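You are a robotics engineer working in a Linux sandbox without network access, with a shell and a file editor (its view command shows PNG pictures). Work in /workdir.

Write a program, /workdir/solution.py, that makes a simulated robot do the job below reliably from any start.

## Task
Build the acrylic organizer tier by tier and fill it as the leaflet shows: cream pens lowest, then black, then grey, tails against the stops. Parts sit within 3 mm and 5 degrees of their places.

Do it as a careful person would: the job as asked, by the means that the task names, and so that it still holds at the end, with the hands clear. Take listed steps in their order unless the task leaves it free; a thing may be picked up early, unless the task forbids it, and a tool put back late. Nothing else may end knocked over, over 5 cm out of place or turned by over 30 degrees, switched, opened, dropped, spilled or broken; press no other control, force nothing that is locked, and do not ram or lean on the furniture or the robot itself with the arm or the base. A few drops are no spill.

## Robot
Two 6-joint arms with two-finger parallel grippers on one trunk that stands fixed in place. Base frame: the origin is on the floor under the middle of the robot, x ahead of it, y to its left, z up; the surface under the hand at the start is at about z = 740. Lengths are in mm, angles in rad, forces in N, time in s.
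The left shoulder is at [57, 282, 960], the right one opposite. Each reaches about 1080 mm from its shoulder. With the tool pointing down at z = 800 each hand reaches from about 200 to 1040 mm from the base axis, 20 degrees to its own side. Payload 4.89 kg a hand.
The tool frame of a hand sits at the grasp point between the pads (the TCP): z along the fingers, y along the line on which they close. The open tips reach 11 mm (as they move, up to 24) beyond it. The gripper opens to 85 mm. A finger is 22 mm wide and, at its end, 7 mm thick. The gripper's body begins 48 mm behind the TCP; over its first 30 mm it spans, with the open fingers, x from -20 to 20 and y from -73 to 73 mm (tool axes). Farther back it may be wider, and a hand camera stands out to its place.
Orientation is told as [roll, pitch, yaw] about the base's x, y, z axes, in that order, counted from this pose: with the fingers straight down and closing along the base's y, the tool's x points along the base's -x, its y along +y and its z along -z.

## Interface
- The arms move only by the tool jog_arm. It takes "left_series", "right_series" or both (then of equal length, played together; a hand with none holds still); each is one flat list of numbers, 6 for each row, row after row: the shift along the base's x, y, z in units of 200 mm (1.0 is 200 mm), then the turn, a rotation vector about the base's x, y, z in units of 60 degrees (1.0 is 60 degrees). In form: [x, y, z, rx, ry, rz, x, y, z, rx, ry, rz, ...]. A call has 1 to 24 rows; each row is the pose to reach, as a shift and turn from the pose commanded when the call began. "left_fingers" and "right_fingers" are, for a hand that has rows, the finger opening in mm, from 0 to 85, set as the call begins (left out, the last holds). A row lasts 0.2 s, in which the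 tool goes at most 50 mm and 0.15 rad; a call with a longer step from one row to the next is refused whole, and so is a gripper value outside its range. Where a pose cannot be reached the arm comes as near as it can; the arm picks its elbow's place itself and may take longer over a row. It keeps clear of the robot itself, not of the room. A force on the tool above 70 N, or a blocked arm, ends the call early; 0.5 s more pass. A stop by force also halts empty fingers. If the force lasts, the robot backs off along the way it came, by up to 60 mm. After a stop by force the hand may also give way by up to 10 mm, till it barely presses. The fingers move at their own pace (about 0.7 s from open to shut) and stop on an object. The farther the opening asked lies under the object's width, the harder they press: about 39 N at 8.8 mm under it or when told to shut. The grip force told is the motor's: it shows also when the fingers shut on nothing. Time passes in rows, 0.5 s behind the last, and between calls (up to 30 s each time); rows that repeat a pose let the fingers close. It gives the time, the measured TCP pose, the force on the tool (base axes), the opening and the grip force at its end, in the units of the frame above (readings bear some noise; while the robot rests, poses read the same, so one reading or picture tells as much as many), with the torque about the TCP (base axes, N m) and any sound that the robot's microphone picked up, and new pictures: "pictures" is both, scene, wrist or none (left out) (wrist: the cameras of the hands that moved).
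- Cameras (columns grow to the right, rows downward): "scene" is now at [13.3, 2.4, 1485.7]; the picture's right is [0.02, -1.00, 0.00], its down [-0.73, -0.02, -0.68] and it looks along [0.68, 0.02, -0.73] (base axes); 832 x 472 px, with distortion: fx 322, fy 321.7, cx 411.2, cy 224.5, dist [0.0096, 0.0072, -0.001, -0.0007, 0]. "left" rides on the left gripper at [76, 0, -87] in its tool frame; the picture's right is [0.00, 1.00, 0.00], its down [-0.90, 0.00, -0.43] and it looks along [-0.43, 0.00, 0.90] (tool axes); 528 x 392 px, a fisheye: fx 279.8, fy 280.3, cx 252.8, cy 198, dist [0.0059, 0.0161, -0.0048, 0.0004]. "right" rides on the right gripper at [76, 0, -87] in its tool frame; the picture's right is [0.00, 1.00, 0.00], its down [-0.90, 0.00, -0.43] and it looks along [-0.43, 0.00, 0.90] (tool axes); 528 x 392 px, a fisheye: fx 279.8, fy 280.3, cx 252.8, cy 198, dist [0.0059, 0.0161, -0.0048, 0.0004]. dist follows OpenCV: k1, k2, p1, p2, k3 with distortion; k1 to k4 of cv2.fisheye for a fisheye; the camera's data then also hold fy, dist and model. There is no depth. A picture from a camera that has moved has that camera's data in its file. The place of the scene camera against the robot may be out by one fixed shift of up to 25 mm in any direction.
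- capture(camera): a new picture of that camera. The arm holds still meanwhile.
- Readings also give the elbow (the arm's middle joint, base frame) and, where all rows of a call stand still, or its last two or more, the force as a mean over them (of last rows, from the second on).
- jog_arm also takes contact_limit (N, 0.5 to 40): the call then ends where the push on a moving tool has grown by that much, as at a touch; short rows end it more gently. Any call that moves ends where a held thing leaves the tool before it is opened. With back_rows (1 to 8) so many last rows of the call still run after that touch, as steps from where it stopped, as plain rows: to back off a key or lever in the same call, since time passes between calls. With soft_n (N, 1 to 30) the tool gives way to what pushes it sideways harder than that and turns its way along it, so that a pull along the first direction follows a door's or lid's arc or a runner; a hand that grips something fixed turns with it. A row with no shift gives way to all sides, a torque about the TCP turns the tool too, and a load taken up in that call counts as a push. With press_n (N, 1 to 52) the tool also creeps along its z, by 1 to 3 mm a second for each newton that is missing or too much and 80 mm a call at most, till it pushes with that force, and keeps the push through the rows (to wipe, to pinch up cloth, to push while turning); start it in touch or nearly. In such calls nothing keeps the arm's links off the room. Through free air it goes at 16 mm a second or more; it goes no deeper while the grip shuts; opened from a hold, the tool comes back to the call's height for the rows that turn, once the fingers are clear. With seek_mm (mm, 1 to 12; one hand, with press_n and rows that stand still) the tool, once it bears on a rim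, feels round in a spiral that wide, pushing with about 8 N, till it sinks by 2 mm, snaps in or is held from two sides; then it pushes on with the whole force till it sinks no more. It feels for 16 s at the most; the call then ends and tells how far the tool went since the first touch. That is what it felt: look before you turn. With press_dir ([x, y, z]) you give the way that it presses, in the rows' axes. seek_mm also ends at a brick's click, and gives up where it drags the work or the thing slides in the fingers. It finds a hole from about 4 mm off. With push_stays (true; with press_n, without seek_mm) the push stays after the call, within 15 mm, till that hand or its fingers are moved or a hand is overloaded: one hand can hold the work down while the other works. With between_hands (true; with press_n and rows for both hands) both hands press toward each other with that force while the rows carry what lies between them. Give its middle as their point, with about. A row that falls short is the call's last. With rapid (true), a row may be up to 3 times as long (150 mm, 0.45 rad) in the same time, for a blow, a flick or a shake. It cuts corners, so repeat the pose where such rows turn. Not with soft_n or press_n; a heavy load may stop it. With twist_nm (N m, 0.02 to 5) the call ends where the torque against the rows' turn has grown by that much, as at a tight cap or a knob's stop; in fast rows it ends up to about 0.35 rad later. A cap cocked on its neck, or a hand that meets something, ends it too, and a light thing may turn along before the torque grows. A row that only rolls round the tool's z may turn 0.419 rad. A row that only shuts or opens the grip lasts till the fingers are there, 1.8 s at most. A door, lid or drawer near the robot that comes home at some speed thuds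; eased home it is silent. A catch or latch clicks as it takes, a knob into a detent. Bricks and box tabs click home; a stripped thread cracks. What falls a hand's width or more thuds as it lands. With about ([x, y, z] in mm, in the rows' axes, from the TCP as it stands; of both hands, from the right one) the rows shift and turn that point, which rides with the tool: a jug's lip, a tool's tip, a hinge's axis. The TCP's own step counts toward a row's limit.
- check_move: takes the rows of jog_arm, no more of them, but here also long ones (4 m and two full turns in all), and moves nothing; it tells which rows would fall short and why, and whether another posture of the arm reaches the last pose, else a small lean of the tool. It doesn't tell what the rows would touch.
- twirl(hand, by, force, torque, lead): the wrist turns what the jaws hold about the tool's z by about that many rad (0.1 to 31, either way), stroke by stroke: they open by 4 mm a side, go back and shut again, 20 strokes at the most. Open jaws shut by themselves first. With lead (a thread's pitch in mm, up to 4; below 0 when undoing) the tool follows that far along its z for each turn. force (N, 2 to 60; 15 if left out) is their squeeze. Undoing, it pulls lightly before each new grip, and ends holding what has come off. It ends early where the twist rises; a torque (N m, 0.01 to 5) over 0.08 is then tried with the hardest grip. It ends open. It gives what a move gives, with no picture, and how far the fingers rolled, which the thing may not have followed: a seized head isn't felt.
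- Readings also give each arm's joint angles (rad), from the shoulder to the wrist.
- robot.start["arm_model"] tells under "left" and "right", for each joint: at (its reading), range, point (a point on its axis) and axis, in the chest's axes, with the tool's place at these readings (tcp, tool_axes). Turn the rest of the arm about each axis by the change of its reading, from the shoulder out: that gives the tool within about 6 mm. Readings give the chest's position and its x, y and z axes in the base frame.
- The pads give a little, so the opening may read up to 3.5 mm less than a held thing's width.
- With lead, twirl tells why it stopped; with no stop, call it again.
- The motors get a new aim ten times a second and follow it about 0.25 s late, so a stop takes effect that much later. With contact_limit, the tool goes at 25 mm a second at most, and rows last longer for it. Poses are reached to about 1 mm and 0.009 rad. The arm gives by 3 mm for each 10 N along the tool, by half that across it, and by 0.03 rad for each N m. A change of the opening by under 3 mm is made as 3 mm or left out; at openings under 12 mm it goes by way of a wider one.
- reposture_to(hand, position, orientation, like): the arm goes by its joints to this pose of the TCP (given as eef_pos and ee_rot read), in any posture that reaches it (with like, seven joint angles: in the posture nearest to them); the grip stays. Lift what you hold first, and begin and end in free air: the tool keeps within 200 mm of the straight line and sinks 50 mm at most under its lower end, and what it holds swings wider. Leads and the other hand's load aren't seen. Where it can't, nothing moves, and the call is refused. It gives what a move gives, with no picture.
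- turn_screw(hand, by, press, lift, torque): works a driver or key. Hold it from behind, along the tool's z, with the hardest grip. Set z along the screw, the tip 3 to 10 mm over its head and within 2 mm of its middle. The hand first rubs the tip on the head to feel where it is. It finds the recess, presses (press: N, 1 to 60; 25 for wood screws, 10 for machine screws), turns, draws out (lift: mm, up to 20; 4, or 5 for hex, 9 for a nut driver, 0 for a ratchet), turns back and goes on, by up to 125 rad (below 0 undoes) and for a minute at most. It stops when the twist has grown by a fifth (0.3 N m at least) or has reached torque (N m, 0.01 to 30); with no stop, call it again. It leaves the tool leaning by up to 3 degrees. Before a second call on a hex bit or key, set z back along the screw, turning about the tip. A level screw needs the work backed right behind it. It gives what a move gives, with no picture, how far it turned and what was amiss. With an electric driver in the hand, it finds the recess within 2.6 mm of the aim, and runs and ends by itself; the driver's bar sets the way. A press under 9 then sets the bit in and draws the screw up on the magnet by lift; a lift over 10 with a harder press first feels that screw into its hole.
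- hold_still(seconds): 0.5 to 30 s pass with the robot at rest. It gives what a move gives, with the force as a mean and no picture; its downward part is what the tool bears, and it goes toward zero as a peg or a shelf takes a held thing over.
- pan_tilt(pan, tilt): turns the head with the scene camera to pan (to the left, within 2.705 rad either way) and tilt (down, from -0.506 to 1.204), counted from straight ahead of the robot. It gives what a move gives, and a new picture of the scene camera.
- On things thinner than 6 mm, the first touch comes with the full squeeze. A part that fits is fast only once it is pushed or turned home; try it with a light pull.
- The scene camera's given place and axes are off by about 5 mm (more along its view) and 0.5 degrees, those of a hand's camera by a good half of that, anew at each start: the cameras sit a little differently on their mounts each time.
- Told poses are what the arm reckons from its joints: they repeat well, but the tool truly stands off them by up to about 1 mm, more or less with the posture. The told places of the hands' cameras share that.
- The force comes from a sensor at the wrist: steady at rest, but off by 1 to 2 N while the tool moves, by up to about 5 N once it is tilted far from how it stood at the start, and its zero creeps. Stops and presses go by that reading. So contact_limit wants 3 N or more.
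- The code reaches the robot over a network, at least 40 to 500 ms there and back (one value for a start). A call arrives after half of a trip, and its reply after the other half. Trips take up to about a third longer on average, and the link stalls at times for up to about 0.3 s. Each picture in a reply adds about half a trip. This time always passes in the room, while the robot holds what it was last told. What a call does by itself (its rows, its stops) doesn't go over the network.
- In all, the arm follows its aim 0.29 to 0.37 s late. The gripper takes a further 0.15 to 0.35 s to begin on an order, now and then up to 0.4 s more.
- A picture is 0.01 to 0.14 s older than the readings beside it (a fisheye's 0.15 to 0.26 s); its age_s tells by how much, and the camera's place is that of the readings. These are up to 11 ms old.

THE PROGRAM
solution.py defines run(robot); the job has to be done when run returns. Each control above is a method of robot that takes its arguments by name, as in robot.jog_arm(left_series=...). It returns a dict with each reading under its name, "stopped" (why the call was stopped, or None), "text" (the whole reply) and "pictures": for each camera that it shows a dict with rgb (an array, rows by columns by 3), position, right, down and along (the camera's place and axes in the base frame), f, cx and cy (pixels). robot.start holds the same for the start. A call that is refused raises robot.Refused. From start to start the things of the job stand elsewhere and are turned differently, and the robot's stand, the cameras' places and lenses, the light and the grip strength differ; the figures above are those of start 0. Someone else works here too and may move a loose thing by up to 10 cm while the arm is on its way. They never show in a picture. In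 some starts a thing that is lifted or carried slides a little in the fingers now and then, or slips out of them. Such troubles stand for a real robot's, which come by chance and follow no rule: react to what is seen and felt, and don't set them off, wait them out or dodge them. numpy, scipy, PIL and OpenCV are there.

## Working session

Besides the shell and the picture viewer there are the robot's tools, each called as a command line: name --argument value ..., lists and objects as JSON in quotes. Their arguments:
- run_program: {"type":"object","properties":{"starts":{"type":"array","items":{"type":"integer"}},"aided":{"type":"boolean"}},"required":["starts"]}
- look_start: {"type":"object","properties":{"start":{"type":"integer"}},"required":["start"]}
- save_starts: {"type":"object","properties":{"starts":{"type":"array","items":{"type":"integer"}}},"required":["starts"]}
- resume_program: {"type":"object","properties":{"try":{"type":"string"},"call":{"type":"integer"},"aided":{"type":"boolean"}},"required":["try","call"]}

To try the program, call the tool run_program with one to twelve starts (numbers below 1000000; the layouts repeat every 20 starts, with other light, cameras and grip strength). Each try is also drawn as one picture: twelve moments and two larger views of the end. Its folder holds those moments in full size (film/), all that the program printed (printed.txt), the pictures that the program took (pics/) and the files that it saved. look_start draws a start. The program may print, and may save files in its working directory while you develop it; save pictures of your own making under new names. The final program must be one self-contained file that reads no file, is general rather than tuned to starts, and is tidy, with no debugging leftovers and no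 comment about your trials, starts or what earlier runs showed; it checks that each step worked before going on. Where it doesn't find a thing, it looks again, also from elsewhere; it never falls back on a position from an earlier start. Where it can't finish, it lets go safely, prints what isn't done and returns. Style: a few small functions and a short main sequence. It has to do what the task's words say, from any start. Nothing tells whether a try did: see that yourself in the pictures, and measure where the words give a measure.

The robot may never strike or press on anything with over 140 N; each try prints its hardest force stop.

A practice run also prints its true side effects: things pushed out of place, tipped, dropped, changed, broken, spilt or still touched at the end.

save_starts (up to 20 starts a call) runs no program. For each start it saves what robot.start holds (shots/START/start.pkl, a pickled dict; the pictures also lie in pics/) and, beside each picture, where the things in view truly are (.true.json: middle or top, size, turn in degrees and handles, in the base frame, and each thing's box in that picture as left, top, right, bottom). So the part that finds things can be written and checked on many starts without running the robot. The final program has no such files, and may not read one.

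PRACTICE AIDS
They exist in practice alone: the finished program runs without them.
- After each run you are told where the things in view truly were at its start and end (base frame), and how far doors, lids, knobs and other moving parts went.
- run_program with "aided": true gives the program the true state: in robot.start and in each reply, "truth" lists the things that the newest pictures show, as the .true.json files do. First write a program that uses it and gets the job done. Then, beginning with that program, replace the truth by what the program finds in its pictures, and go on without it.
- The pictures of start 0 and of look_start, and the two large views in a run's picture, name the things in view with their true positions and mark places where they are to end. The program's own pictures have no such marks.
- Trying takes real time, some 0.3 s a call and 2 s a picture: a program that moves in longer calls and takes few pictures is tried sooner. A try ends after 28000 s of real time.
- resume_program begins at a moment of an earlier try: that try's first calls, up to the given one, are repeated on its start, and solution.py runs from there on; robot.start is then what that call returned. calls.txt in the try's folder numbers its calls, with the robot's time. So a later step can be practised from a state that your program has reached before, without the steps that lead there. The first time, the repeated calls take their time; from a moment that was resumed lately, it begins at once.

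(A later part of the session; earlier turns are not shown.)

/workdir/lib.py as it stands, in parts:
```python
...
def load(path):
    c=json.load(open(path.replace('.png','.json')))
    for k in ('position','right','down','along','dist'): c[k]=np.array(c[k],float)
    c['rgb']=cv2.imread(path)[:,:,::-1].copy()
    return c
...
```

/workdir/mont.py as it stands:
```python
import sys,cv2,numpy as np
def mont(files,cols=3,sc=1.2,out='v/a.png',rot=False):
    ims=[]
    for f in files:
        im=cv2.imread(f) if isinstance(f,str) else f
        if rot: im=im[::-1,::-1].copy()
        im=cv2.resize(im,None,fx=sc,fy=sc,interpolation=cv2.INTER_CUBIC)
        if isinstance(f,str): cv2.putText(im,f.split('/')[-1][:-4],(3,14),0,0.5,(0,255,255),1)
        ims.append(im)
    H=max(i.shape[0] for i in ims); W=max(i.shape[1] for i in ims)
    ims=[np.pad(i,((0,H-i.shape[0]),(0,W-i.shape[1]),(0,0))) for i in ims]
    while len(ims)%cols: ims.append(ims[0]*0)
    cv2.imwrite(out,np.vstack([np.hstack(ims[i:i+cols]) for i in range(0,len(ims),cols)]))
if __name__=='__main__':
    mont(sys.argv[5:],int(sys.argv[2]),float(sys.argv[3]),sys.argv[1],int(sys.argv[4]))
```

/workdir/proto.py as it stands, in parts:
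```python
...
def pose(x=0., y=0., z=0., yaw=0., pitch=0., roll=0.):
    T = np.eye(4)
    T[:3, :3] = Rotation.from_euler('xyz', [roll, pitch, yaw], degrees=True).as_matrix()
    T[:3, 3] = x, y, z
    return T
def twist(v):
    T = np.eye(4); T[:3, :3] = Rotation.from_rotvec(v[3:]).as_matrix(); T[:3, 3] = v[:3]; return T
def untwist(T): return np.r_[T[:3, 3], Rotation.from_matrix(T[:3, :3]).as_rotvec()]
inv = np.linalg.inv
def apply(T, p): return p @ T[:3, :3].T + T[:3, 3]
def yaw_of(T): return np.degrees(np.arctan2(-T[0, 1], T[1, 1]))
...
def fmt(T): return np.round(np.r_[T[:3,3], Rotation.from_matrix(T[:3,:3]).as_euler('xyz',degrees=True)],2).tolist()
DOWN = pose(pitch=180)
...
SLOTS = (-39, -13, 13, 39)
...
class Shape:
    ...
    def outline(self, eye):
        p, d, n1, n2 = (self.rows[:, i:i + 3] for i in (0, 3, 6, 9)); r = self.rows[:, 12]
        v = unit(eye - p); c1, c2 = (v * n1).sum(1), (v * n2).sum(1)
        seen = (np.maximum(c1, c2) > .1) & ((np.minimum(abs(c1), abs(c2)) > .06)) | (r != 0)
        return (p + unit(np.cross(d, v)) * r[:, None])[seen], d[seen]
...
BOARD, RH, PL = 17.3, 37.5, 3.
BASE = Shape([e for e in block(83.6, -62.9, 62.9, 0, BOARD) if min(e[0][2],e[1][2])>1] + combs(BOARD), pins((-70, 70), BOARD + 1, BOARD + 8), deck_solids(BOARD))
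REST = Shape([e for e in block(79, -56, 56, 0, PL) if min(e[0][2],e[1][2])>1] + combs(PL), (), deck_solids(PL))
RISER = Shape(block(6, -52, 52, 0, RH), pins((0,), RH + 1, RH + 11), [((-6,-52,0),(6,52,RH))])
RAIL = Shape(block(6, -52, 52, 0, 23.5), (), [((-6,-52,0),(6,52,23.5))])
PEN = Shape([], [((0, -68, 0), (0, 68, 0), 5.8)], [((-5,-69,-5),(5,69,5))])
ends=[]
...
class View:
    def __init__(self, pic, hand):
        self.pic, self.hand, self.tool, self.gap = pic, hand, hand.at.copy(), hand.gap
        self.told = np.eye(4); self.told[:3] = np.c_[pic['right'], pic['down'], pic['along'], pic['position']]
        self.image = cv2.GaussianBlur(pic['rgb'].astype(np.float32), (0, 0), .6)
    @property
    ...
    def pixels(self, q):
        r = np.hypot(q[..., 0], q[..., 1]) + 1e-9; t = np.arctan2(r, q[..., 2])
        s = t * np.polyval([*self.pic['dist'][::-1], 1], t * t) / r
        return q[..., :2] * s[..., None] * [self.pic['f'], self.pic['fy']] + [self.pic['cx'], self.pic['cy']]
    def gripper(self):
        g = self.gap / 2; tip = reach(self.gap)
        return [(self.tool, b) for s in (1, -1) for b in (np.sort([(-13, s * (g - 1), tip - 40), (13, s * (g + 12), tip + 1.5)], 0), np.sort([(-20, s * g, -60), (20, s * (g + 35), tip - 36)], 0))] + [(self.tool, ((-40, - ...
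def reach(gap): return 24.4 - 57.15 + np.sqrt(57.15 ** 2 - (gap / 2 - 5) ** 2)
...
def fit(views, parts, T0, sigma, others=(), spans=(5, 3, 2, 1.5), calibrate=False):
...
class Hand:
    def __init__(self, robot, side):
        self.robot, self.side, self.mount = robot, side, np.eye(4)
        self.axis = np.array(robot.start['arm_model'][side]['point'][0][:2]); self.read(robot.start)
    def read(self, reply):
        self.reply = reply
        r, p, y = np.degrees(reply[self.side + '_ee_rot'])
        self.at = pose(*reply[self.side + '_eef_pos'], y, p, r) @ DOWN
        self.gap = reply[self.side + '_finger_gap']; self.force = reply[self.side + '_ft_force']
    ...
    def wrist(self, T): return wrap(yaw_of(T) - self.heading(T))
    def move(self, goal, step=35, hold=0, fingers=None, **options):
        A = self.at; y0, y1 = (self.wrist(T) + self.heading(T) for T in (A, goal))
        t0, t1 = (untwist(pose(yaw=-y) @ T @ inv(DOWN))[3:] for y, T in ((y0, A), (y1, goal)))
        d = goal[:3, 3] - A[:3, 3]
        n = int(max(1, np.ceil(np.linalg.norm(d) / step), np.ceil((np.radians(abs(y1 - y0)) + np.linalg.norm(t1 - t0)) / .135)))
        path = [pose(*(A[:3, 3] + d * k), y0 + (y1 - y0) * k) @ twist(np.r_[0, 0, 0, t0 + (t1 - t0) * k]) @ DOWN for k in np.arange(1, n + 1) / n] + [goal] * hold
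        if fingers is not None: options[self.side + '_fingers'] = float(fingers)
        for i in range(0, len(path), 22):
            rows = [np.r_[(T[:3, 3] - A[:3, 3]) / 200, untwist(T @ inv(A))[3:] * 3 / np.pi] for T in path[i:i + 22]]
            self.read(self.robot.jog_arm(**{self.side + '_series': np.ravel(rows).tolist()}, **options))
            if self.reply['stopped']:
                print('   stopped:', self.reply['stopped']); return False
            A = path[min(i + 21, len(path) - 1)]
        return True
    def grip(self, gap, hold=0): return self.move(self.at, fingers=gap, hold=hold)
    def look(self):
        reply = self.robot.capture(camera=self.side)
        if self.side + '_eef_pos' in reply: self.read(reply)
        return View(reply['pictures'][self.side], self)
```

```bash
cd /workdir; cat > d1.py <<'EOF'
from proto import *
import lib
from mont import mont
class H: pass
def mk(path,mount,M,gap):
    c=lib.load(path); h=H(); h.mount=mount; h.gap=gap
    told=np.eye(4); told[:3]=np.c_[c['right'],c['down'],c['along'],c['position']]; h.at=told@inv(M)
    return View(c,h)
def strip(v,T,z,xr=(-25,25),yr=(-80,80),res=6):
    X,Y=np.meshgrid(np.arange(*xr,1/res),np.arange(*yr,1/res),indexing='ij'); P=np.stack([X,Y,X*0+z],-1)
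    uv=v.pixels(apply(inv(v.camera)@T,P)).astype(np.float32)
    im=cv2.remap(v.pic['rgb'][:,:,::-1].copy(),uv,None,cv2.INTER_CUBIC)
    for x in (-6,0,6):
        for y in (-69,-50,-30,-20,0,20,30,50,69): cv2.circle(im,(int((y-yr[0])*res),int((x-xr[0])*res)),1,(0,0,255),-1)
    return im
if __name__=='__main__':
    m=pose(.33,2.9,-1.32,-.09,-.07,-.25); M=pose(76.7,.3,-86.8,89.92,0,-25.47)
    P='runs/004_start4/pics/'; out=[]
    for n,T in ((44,pose(406.2,-269,756,-90.8)),(94,pose(562.2,-243,756,89.2)),(217,pose(406.5,-241,756,-90.8)),(375,pose(406,-297,756,-90.8))):
        v=mk(P+f'{n:03d}_right.png',m,M,22); out.append(strip(v,T,0))
        print(fit([v],[(PEN,np.eye(4))],T,[5,5,1,.3,.01,3])[1])
    for n,T in ((50,pose(0,8,17.4,90)@DOWN),(100,pose(0,8,17.4,-90)@DOWN),(222,pose(0,8,17.4,90)@DOWN),(226,pose(0,8,17.4,90)@DOWN)):
        v=mk(P+f'{n:03d}_right.png',m,M,12); out.append(strip(v,v.tool@inv(T),0))
    mont(out,2,1)
    print(PEN.rows[-3:].round(2), PEN.rows.shape)
EOF
python3 d1.py
```

```text
(0.75, 117)
(0.77, 111)
(0.75, 117)
(0.84, 117)
[[ 3.29 68.7  -4.28  0.79 -0.    0.61  0.61  0.   -0.79  0.    1.    0.
   0.  ]
 [ 4.14 68.7   3.47 -0.64  0.    0.77  0.77  0.    0.64  0.    1.    0.
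   0.  ]
 [ 4.14 68.7  -3.47  0.64 -0.    0.77  0.77  0.   -0.64  0.    1.    0.
   0.  ]] (144, 13)
```

View /workdir/v/a.png

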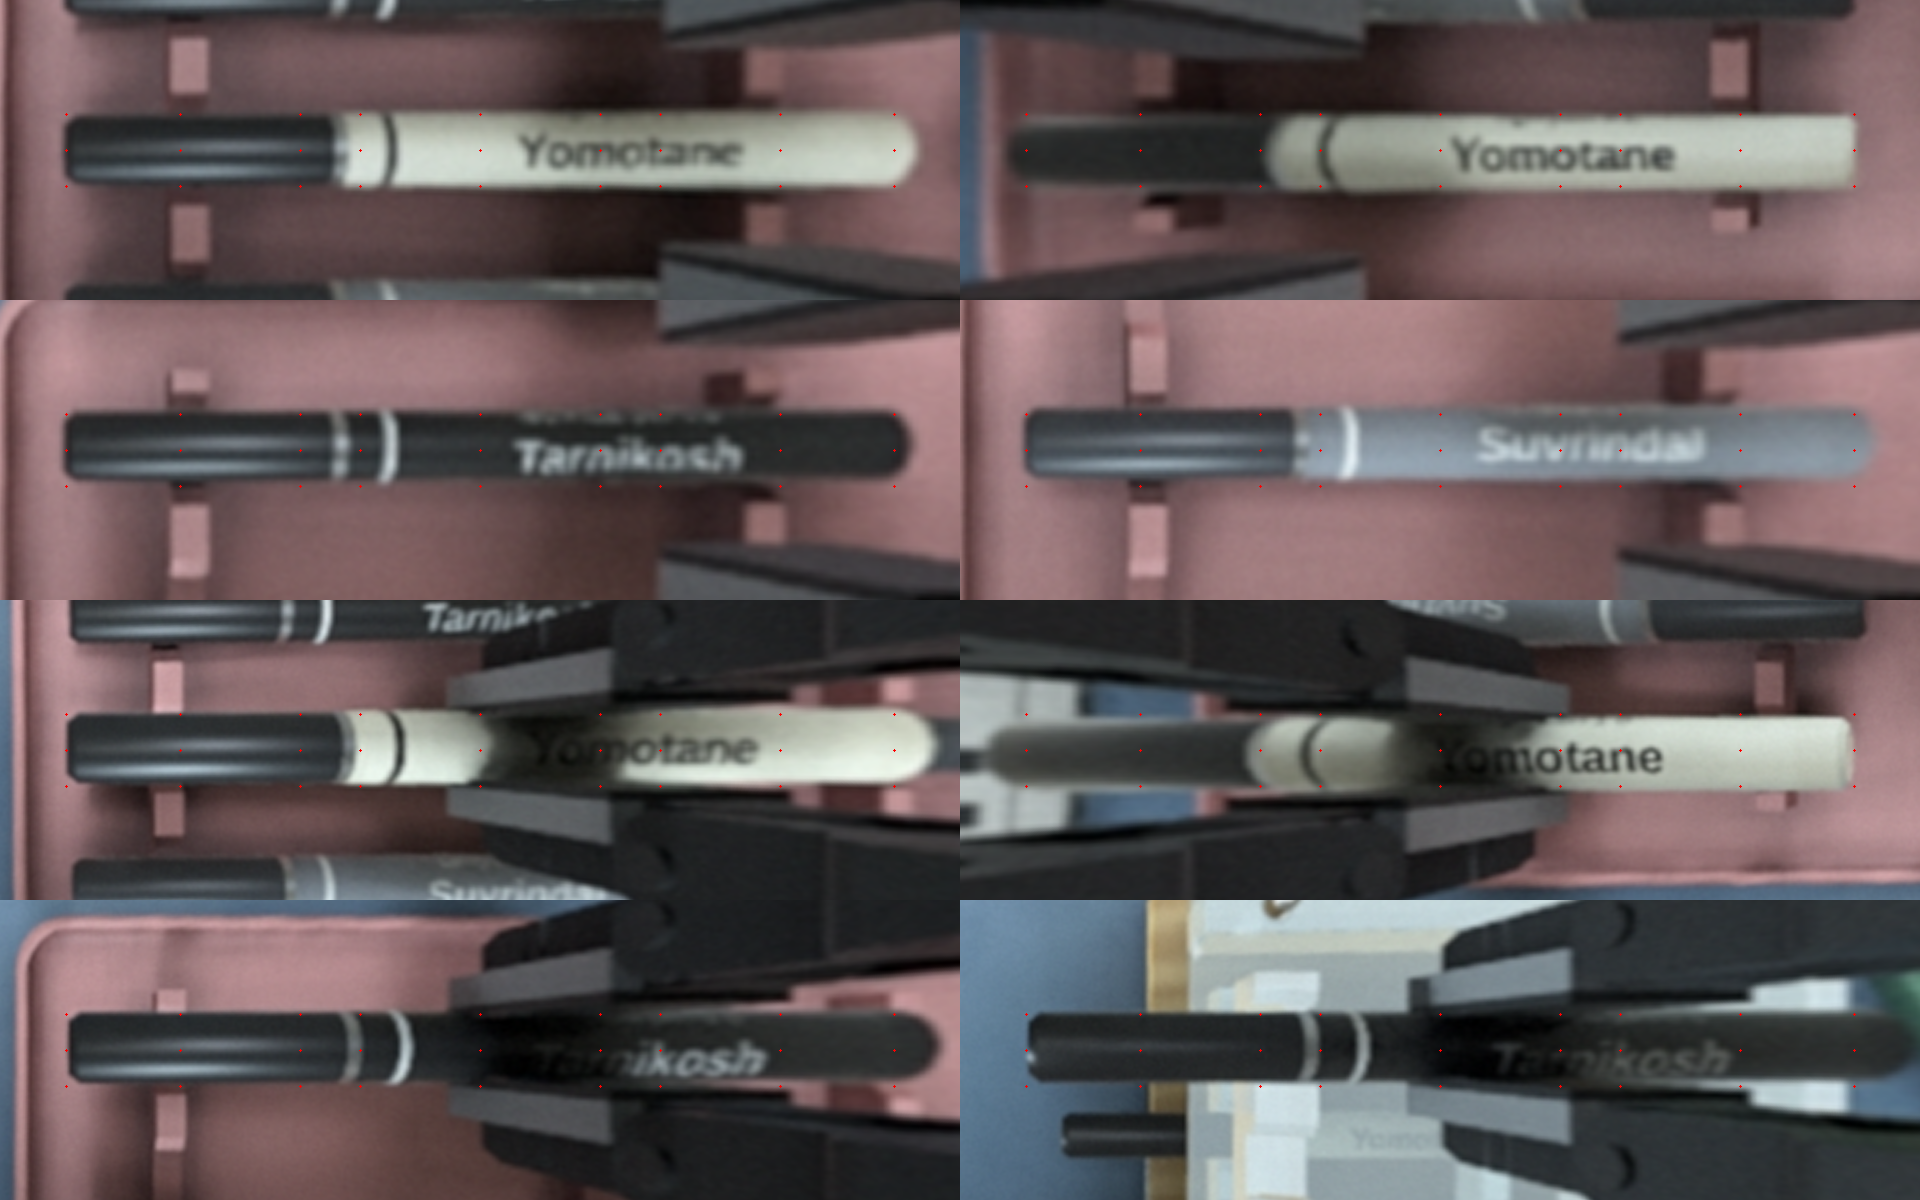

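```bash
cd /workdir; python3 - <<'EOF'
s=open('proto.py').read()
s=s.replace("seen = (np.maximum(c1, c2) > .1) & ((np.minimum(abs(c1), abs(c2)) > .06)) | (r != 0)","seen = (np.maximum(c1, c2) > .1) | (r != 0)")
s=s.replace("(0, 68, 0), 5.8)], [((-5,-69,-5),(5,69,5))]","(0, 68, 0), 5.9)], [((-4,-69,-4),(4,69,4))]")
s=s.replace("(-13, s * (g - 1), tip - 40), (13, s * (g + 12), tip + 1.5)","(-13, s * (g - 1.5), tip - 40), (13, s * (g + 12), tip + 1.5)").replace("(-20, s * g, -60)","(-20, s * (g+1), -60)")
s=s.replace("""        return View(reply['pictures'][self.side], self)""","""        self.truth = reply.get('truth'); watch(self.truth)
        return View(reply['pictures'][self.side], self)
known = {}
def watch(truth):
    for t in truth or []:
        k = known.setdefault(t['name'], [])
        if not any(np.linalg.norm(np.subtract(t['centre'], c)) < 2.5 for c in k):
            k.append(t['centre'])
            if known.get('on'): print('      TRUTH', t['name'], t['centre'], t['yaw'], t['tilt'])
""")
s=s.replace("print('   stopped:', self.reply['stopped']); return False","print('   stopped:', self.reply['stopped'][:130], self.reply['clock'], fmt(self.at), self.gap, self.force); return False")
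s=s.replace("A = self.at; y0","A = self.aim; self.aim = goal; y0").replace("self.read(robot.start)","self.read(robot.start); self.aim = self.at").replace("self.move(self.at, fingers","self.move(self.aim, fingers")
s=s.replace("self.gap, self.force); return False","self.gap, self.force); self.aim = self.at; return False")
s=s.replace("self.image = cv2","hand.seen.append(untwist(inv(pose(76,0,-87,90,0,-25.5)) @ inv(self.tool) @ self.told)); self.tool = self.told @ inv(pose(76,0,-87,90,0,-25.5) @ twist(np.mean(hand.seen, 0)))\n        self.image = cv2")
s=s.replace("self.robot, self.side, self.mount = robot, side, np.eye(4)","self.robot, self.side, self.mount, self.seen = robot, side, np.eye(4), []")
open('proto.py','w').write(s)
EOF
cat > t1.py <<'EOF'

I=np.eye(4)
FLAT=[20,20,2,.3,.3,10]
def calib(h,B):
    views=[]
    x,y=B[:2,3]
    for dx,dy,dz,yaw,pitch in ((0,0,120,0,0),(0,0,120,-100,0),(0,0,120,100,0),(40,0,110,0,25)):
        h.move(pose(x+dx,y+dy,757+dz,yaw,pitch)@DOWN,hold=1); v=h.look(); views.append(v)
    B=truepose(h,'organizer base',B)
    B,q=fit(views,[(BASE,I)],B,[20,20,.01,.01,.01,10],spans=(10,8,6,4,3,2,1.5,1.5),calibrate=True)
    print('calib',fmt(B),q,fmt(h.mount))
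    return B
def truepose(h,n,P):
    c=[pose(*t['centre'][:2],t['foot_top_z'][0],t['yaw']) for t in h.truth if t['name']==n]
    if not c: return P
    T=min(c,key=lambda T:np.linalg.norm(T[:3,3]-P[:3,3]))
    if np.linalg.norm(T[:3,3]-P[:3,3])>3: print('!!! MOVED',n,fmt(P),fmt(T)); return T
    return P
def up(T,dz): return pose(z=dz)@T
def overview(h):
    h.grip(85); h.move(up(h.aim,1000-h.aim[2,3]),hold=2); h.look(); h.robot.capture(camera='scene')
def do(h,shape,P,grasp,opening,slot,stack,B,name):
    slots=[slot,slot@pose(yaw=180)] if shape in (RISER,RAIL) else [slot]
    G,slot=min([(G,S) for G in (grasp,grasp@pose(yaw=180)) for S in slots],key=lambda o:max(abs(h.wrist(P@o[0])),abs(h.wrist(B@o[1]@o[0]))))
    h.move(pose(*h.aim[:2,3],930,yaw_of(h.aim))@DOWN)
    h.move(pose(*P[:2,3],930,yaw_of(P@G))@DOWN)
    h.move(up(P@G,60),hold=1,fingers=opening); v=h.look()
    P2,q=fit([v],[(shape,I)],P,[5,5,.3,.1,.01,3]); print(name,h.reply['clock'],'seen',fmt(P2),q); P=P2
    if q[0]<.5: print('!!! NOT SEEN'); overview(h); return B,False
    h.move(up(P@G,25)); h.move(P@G,step=5,hold=1,contact_limit=6)
    h.grip(0)
    if h.gap<8: print('!!! EMPTY',h.gap); overview(h); return B,False
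    held=inv(h.at)@P
    sg=[3,3,3,3,.01,.3] if shape is not REST else [3,1,3,1,3,1]
    ok=h.move(up(h.aim,30),step=10,hold=1); v=h.look()
    T,q=fit([v],[(shape,I)],v.tool@held,sg); print(' inhand',fmt(inv(v.tool@held)@T),q,h.gap,h.force)
    held=inv(v.tool)@T
    goal=B@slot@inv(held)
    if not(ok and h.move(up(h.aim,930-h.aim[2,3])) and h.move(up(goal,930-goal[2,3])) and h.move(up(goal,25),hold=1)) or h.gap<8:
        print('!!! LOST',h.reply['text']); h.look(); overview(h); return B,False
    v=h.look(); B=truepose(h,'organizer base',B)
    T,q=fit([v],[(shape,I)],v.tool@held,sg); print(' inhand',fmt(inv(v.tool@held)@T),q,h.gap)
    B2,q=fit([v],stack,B,[20,20,.5,.1,.1,10],[(T,b) for b in shape.solids]); print(' base',fmt(inv(B)@B2),q)
    goal=B2@slot@inv(inv(v.tool)@T)
    h.move(up(goal,16))
    ok=h.move(up(goal,0.3 if shape is PEN else -.5),step=2,hold=1,contact_limit=6); print(' down',fmt(inv(goal)@h.at),h.force,h.gap)
    h.grip(19 if shape is not REST else 81,2)
    h.move(up(h.aim,60),step=15,hold=1); v=h.look()
    B3,q=fit([v],stack,B2,[20,20,.5,.1,.1,10],[(B2@slot,b) for b in shape.solids]); T,q2=fit([v],[(shape,I)],B3@slot,[3,3,1,1,.01,3],[(B3@L,b) for s,L in stack for b in s.solids]); print(' placed',fmt(inv(B3@slot)@T),q2,'base',fmt(inv(B2)@B3),q)
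    stack.append((shape,slot)); return B3,True
def park(h):
    h.move(up(h.aim,1000-h.aim[2,3])); h.move(pose(480,np.sign(h.axis[1])*420,1000)@DOWN,fingers=85)
def run(robot):
    L,R=Hand(robot,'left'),Hand(robot,'right')
    tr=robot.start['truth']; watch(tr); known['on']=True
    def get(n): return [pose(*t['centre'][:2],t['foot_top_z'][0],t['yaw']) for t in tr if t['name']==n]
    B=get('organizer base')[0]; risers=get('acrylic riser'); rests=get('acrylic pen rest')
    rails=[r@pose(180) for r in rests]
    c=get('calligraphy pen')[0]@pose(z=6,yaw=180)
    def pen(row,col,flip): return c@pose((col-2)*28,row*156,0,180*flip)
    pens=[[pen(0,1,0),pen(0,3,0),pen(1,0,1),pen(1,5,0)],[pen(0,0,0),pen(0,4,1),pen(1,2,0),pen(1,4,0)],[pen(0,2,0),pen(0,5,0),pen(1,1,0),pen(1,3,1)]]
    park(R); B=calib(L,B); park(L); B=calib(R,B)
    stack=[(BASE,I)]
    for tier in range(3):
        z=18+tier*42
        for P,x in zip(pens[tier],SLOTS):
            slot=pose(x,29,z+5.15,roll=-8.2)@pose(0,-50.8,6)
            B,ok=do(R,PEN,P,pose(0,8,24.4-7,90)@DOWN,22,slot,stack,B,'pen')
        park(R)
        for x in (-70,70):
            if tier<2: B,ok=do(L,RISER,risers.pop(),pose(0,0,RH-18+24.4,90)@DOWN,24,pose(x,0,z),stack,B,'riser')
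            else: B,ok=do(L,RAIL,rails.pop(),pose(0,0,6+24.4,90)@DOWN,24,pose(x,0,z),stack,B,'rail')
            if not ok: return
        if tier<2: B,ok=do(L,REST,rests.pop(),pose(0,-8.6,6+14.3)@DOWN,83,pose(0,0,z+38),stack,B,'rest')
        if not ok: return
        park(L)
EOF
cat proto.py t1.py > solution.py
```

```text
(no output)
```

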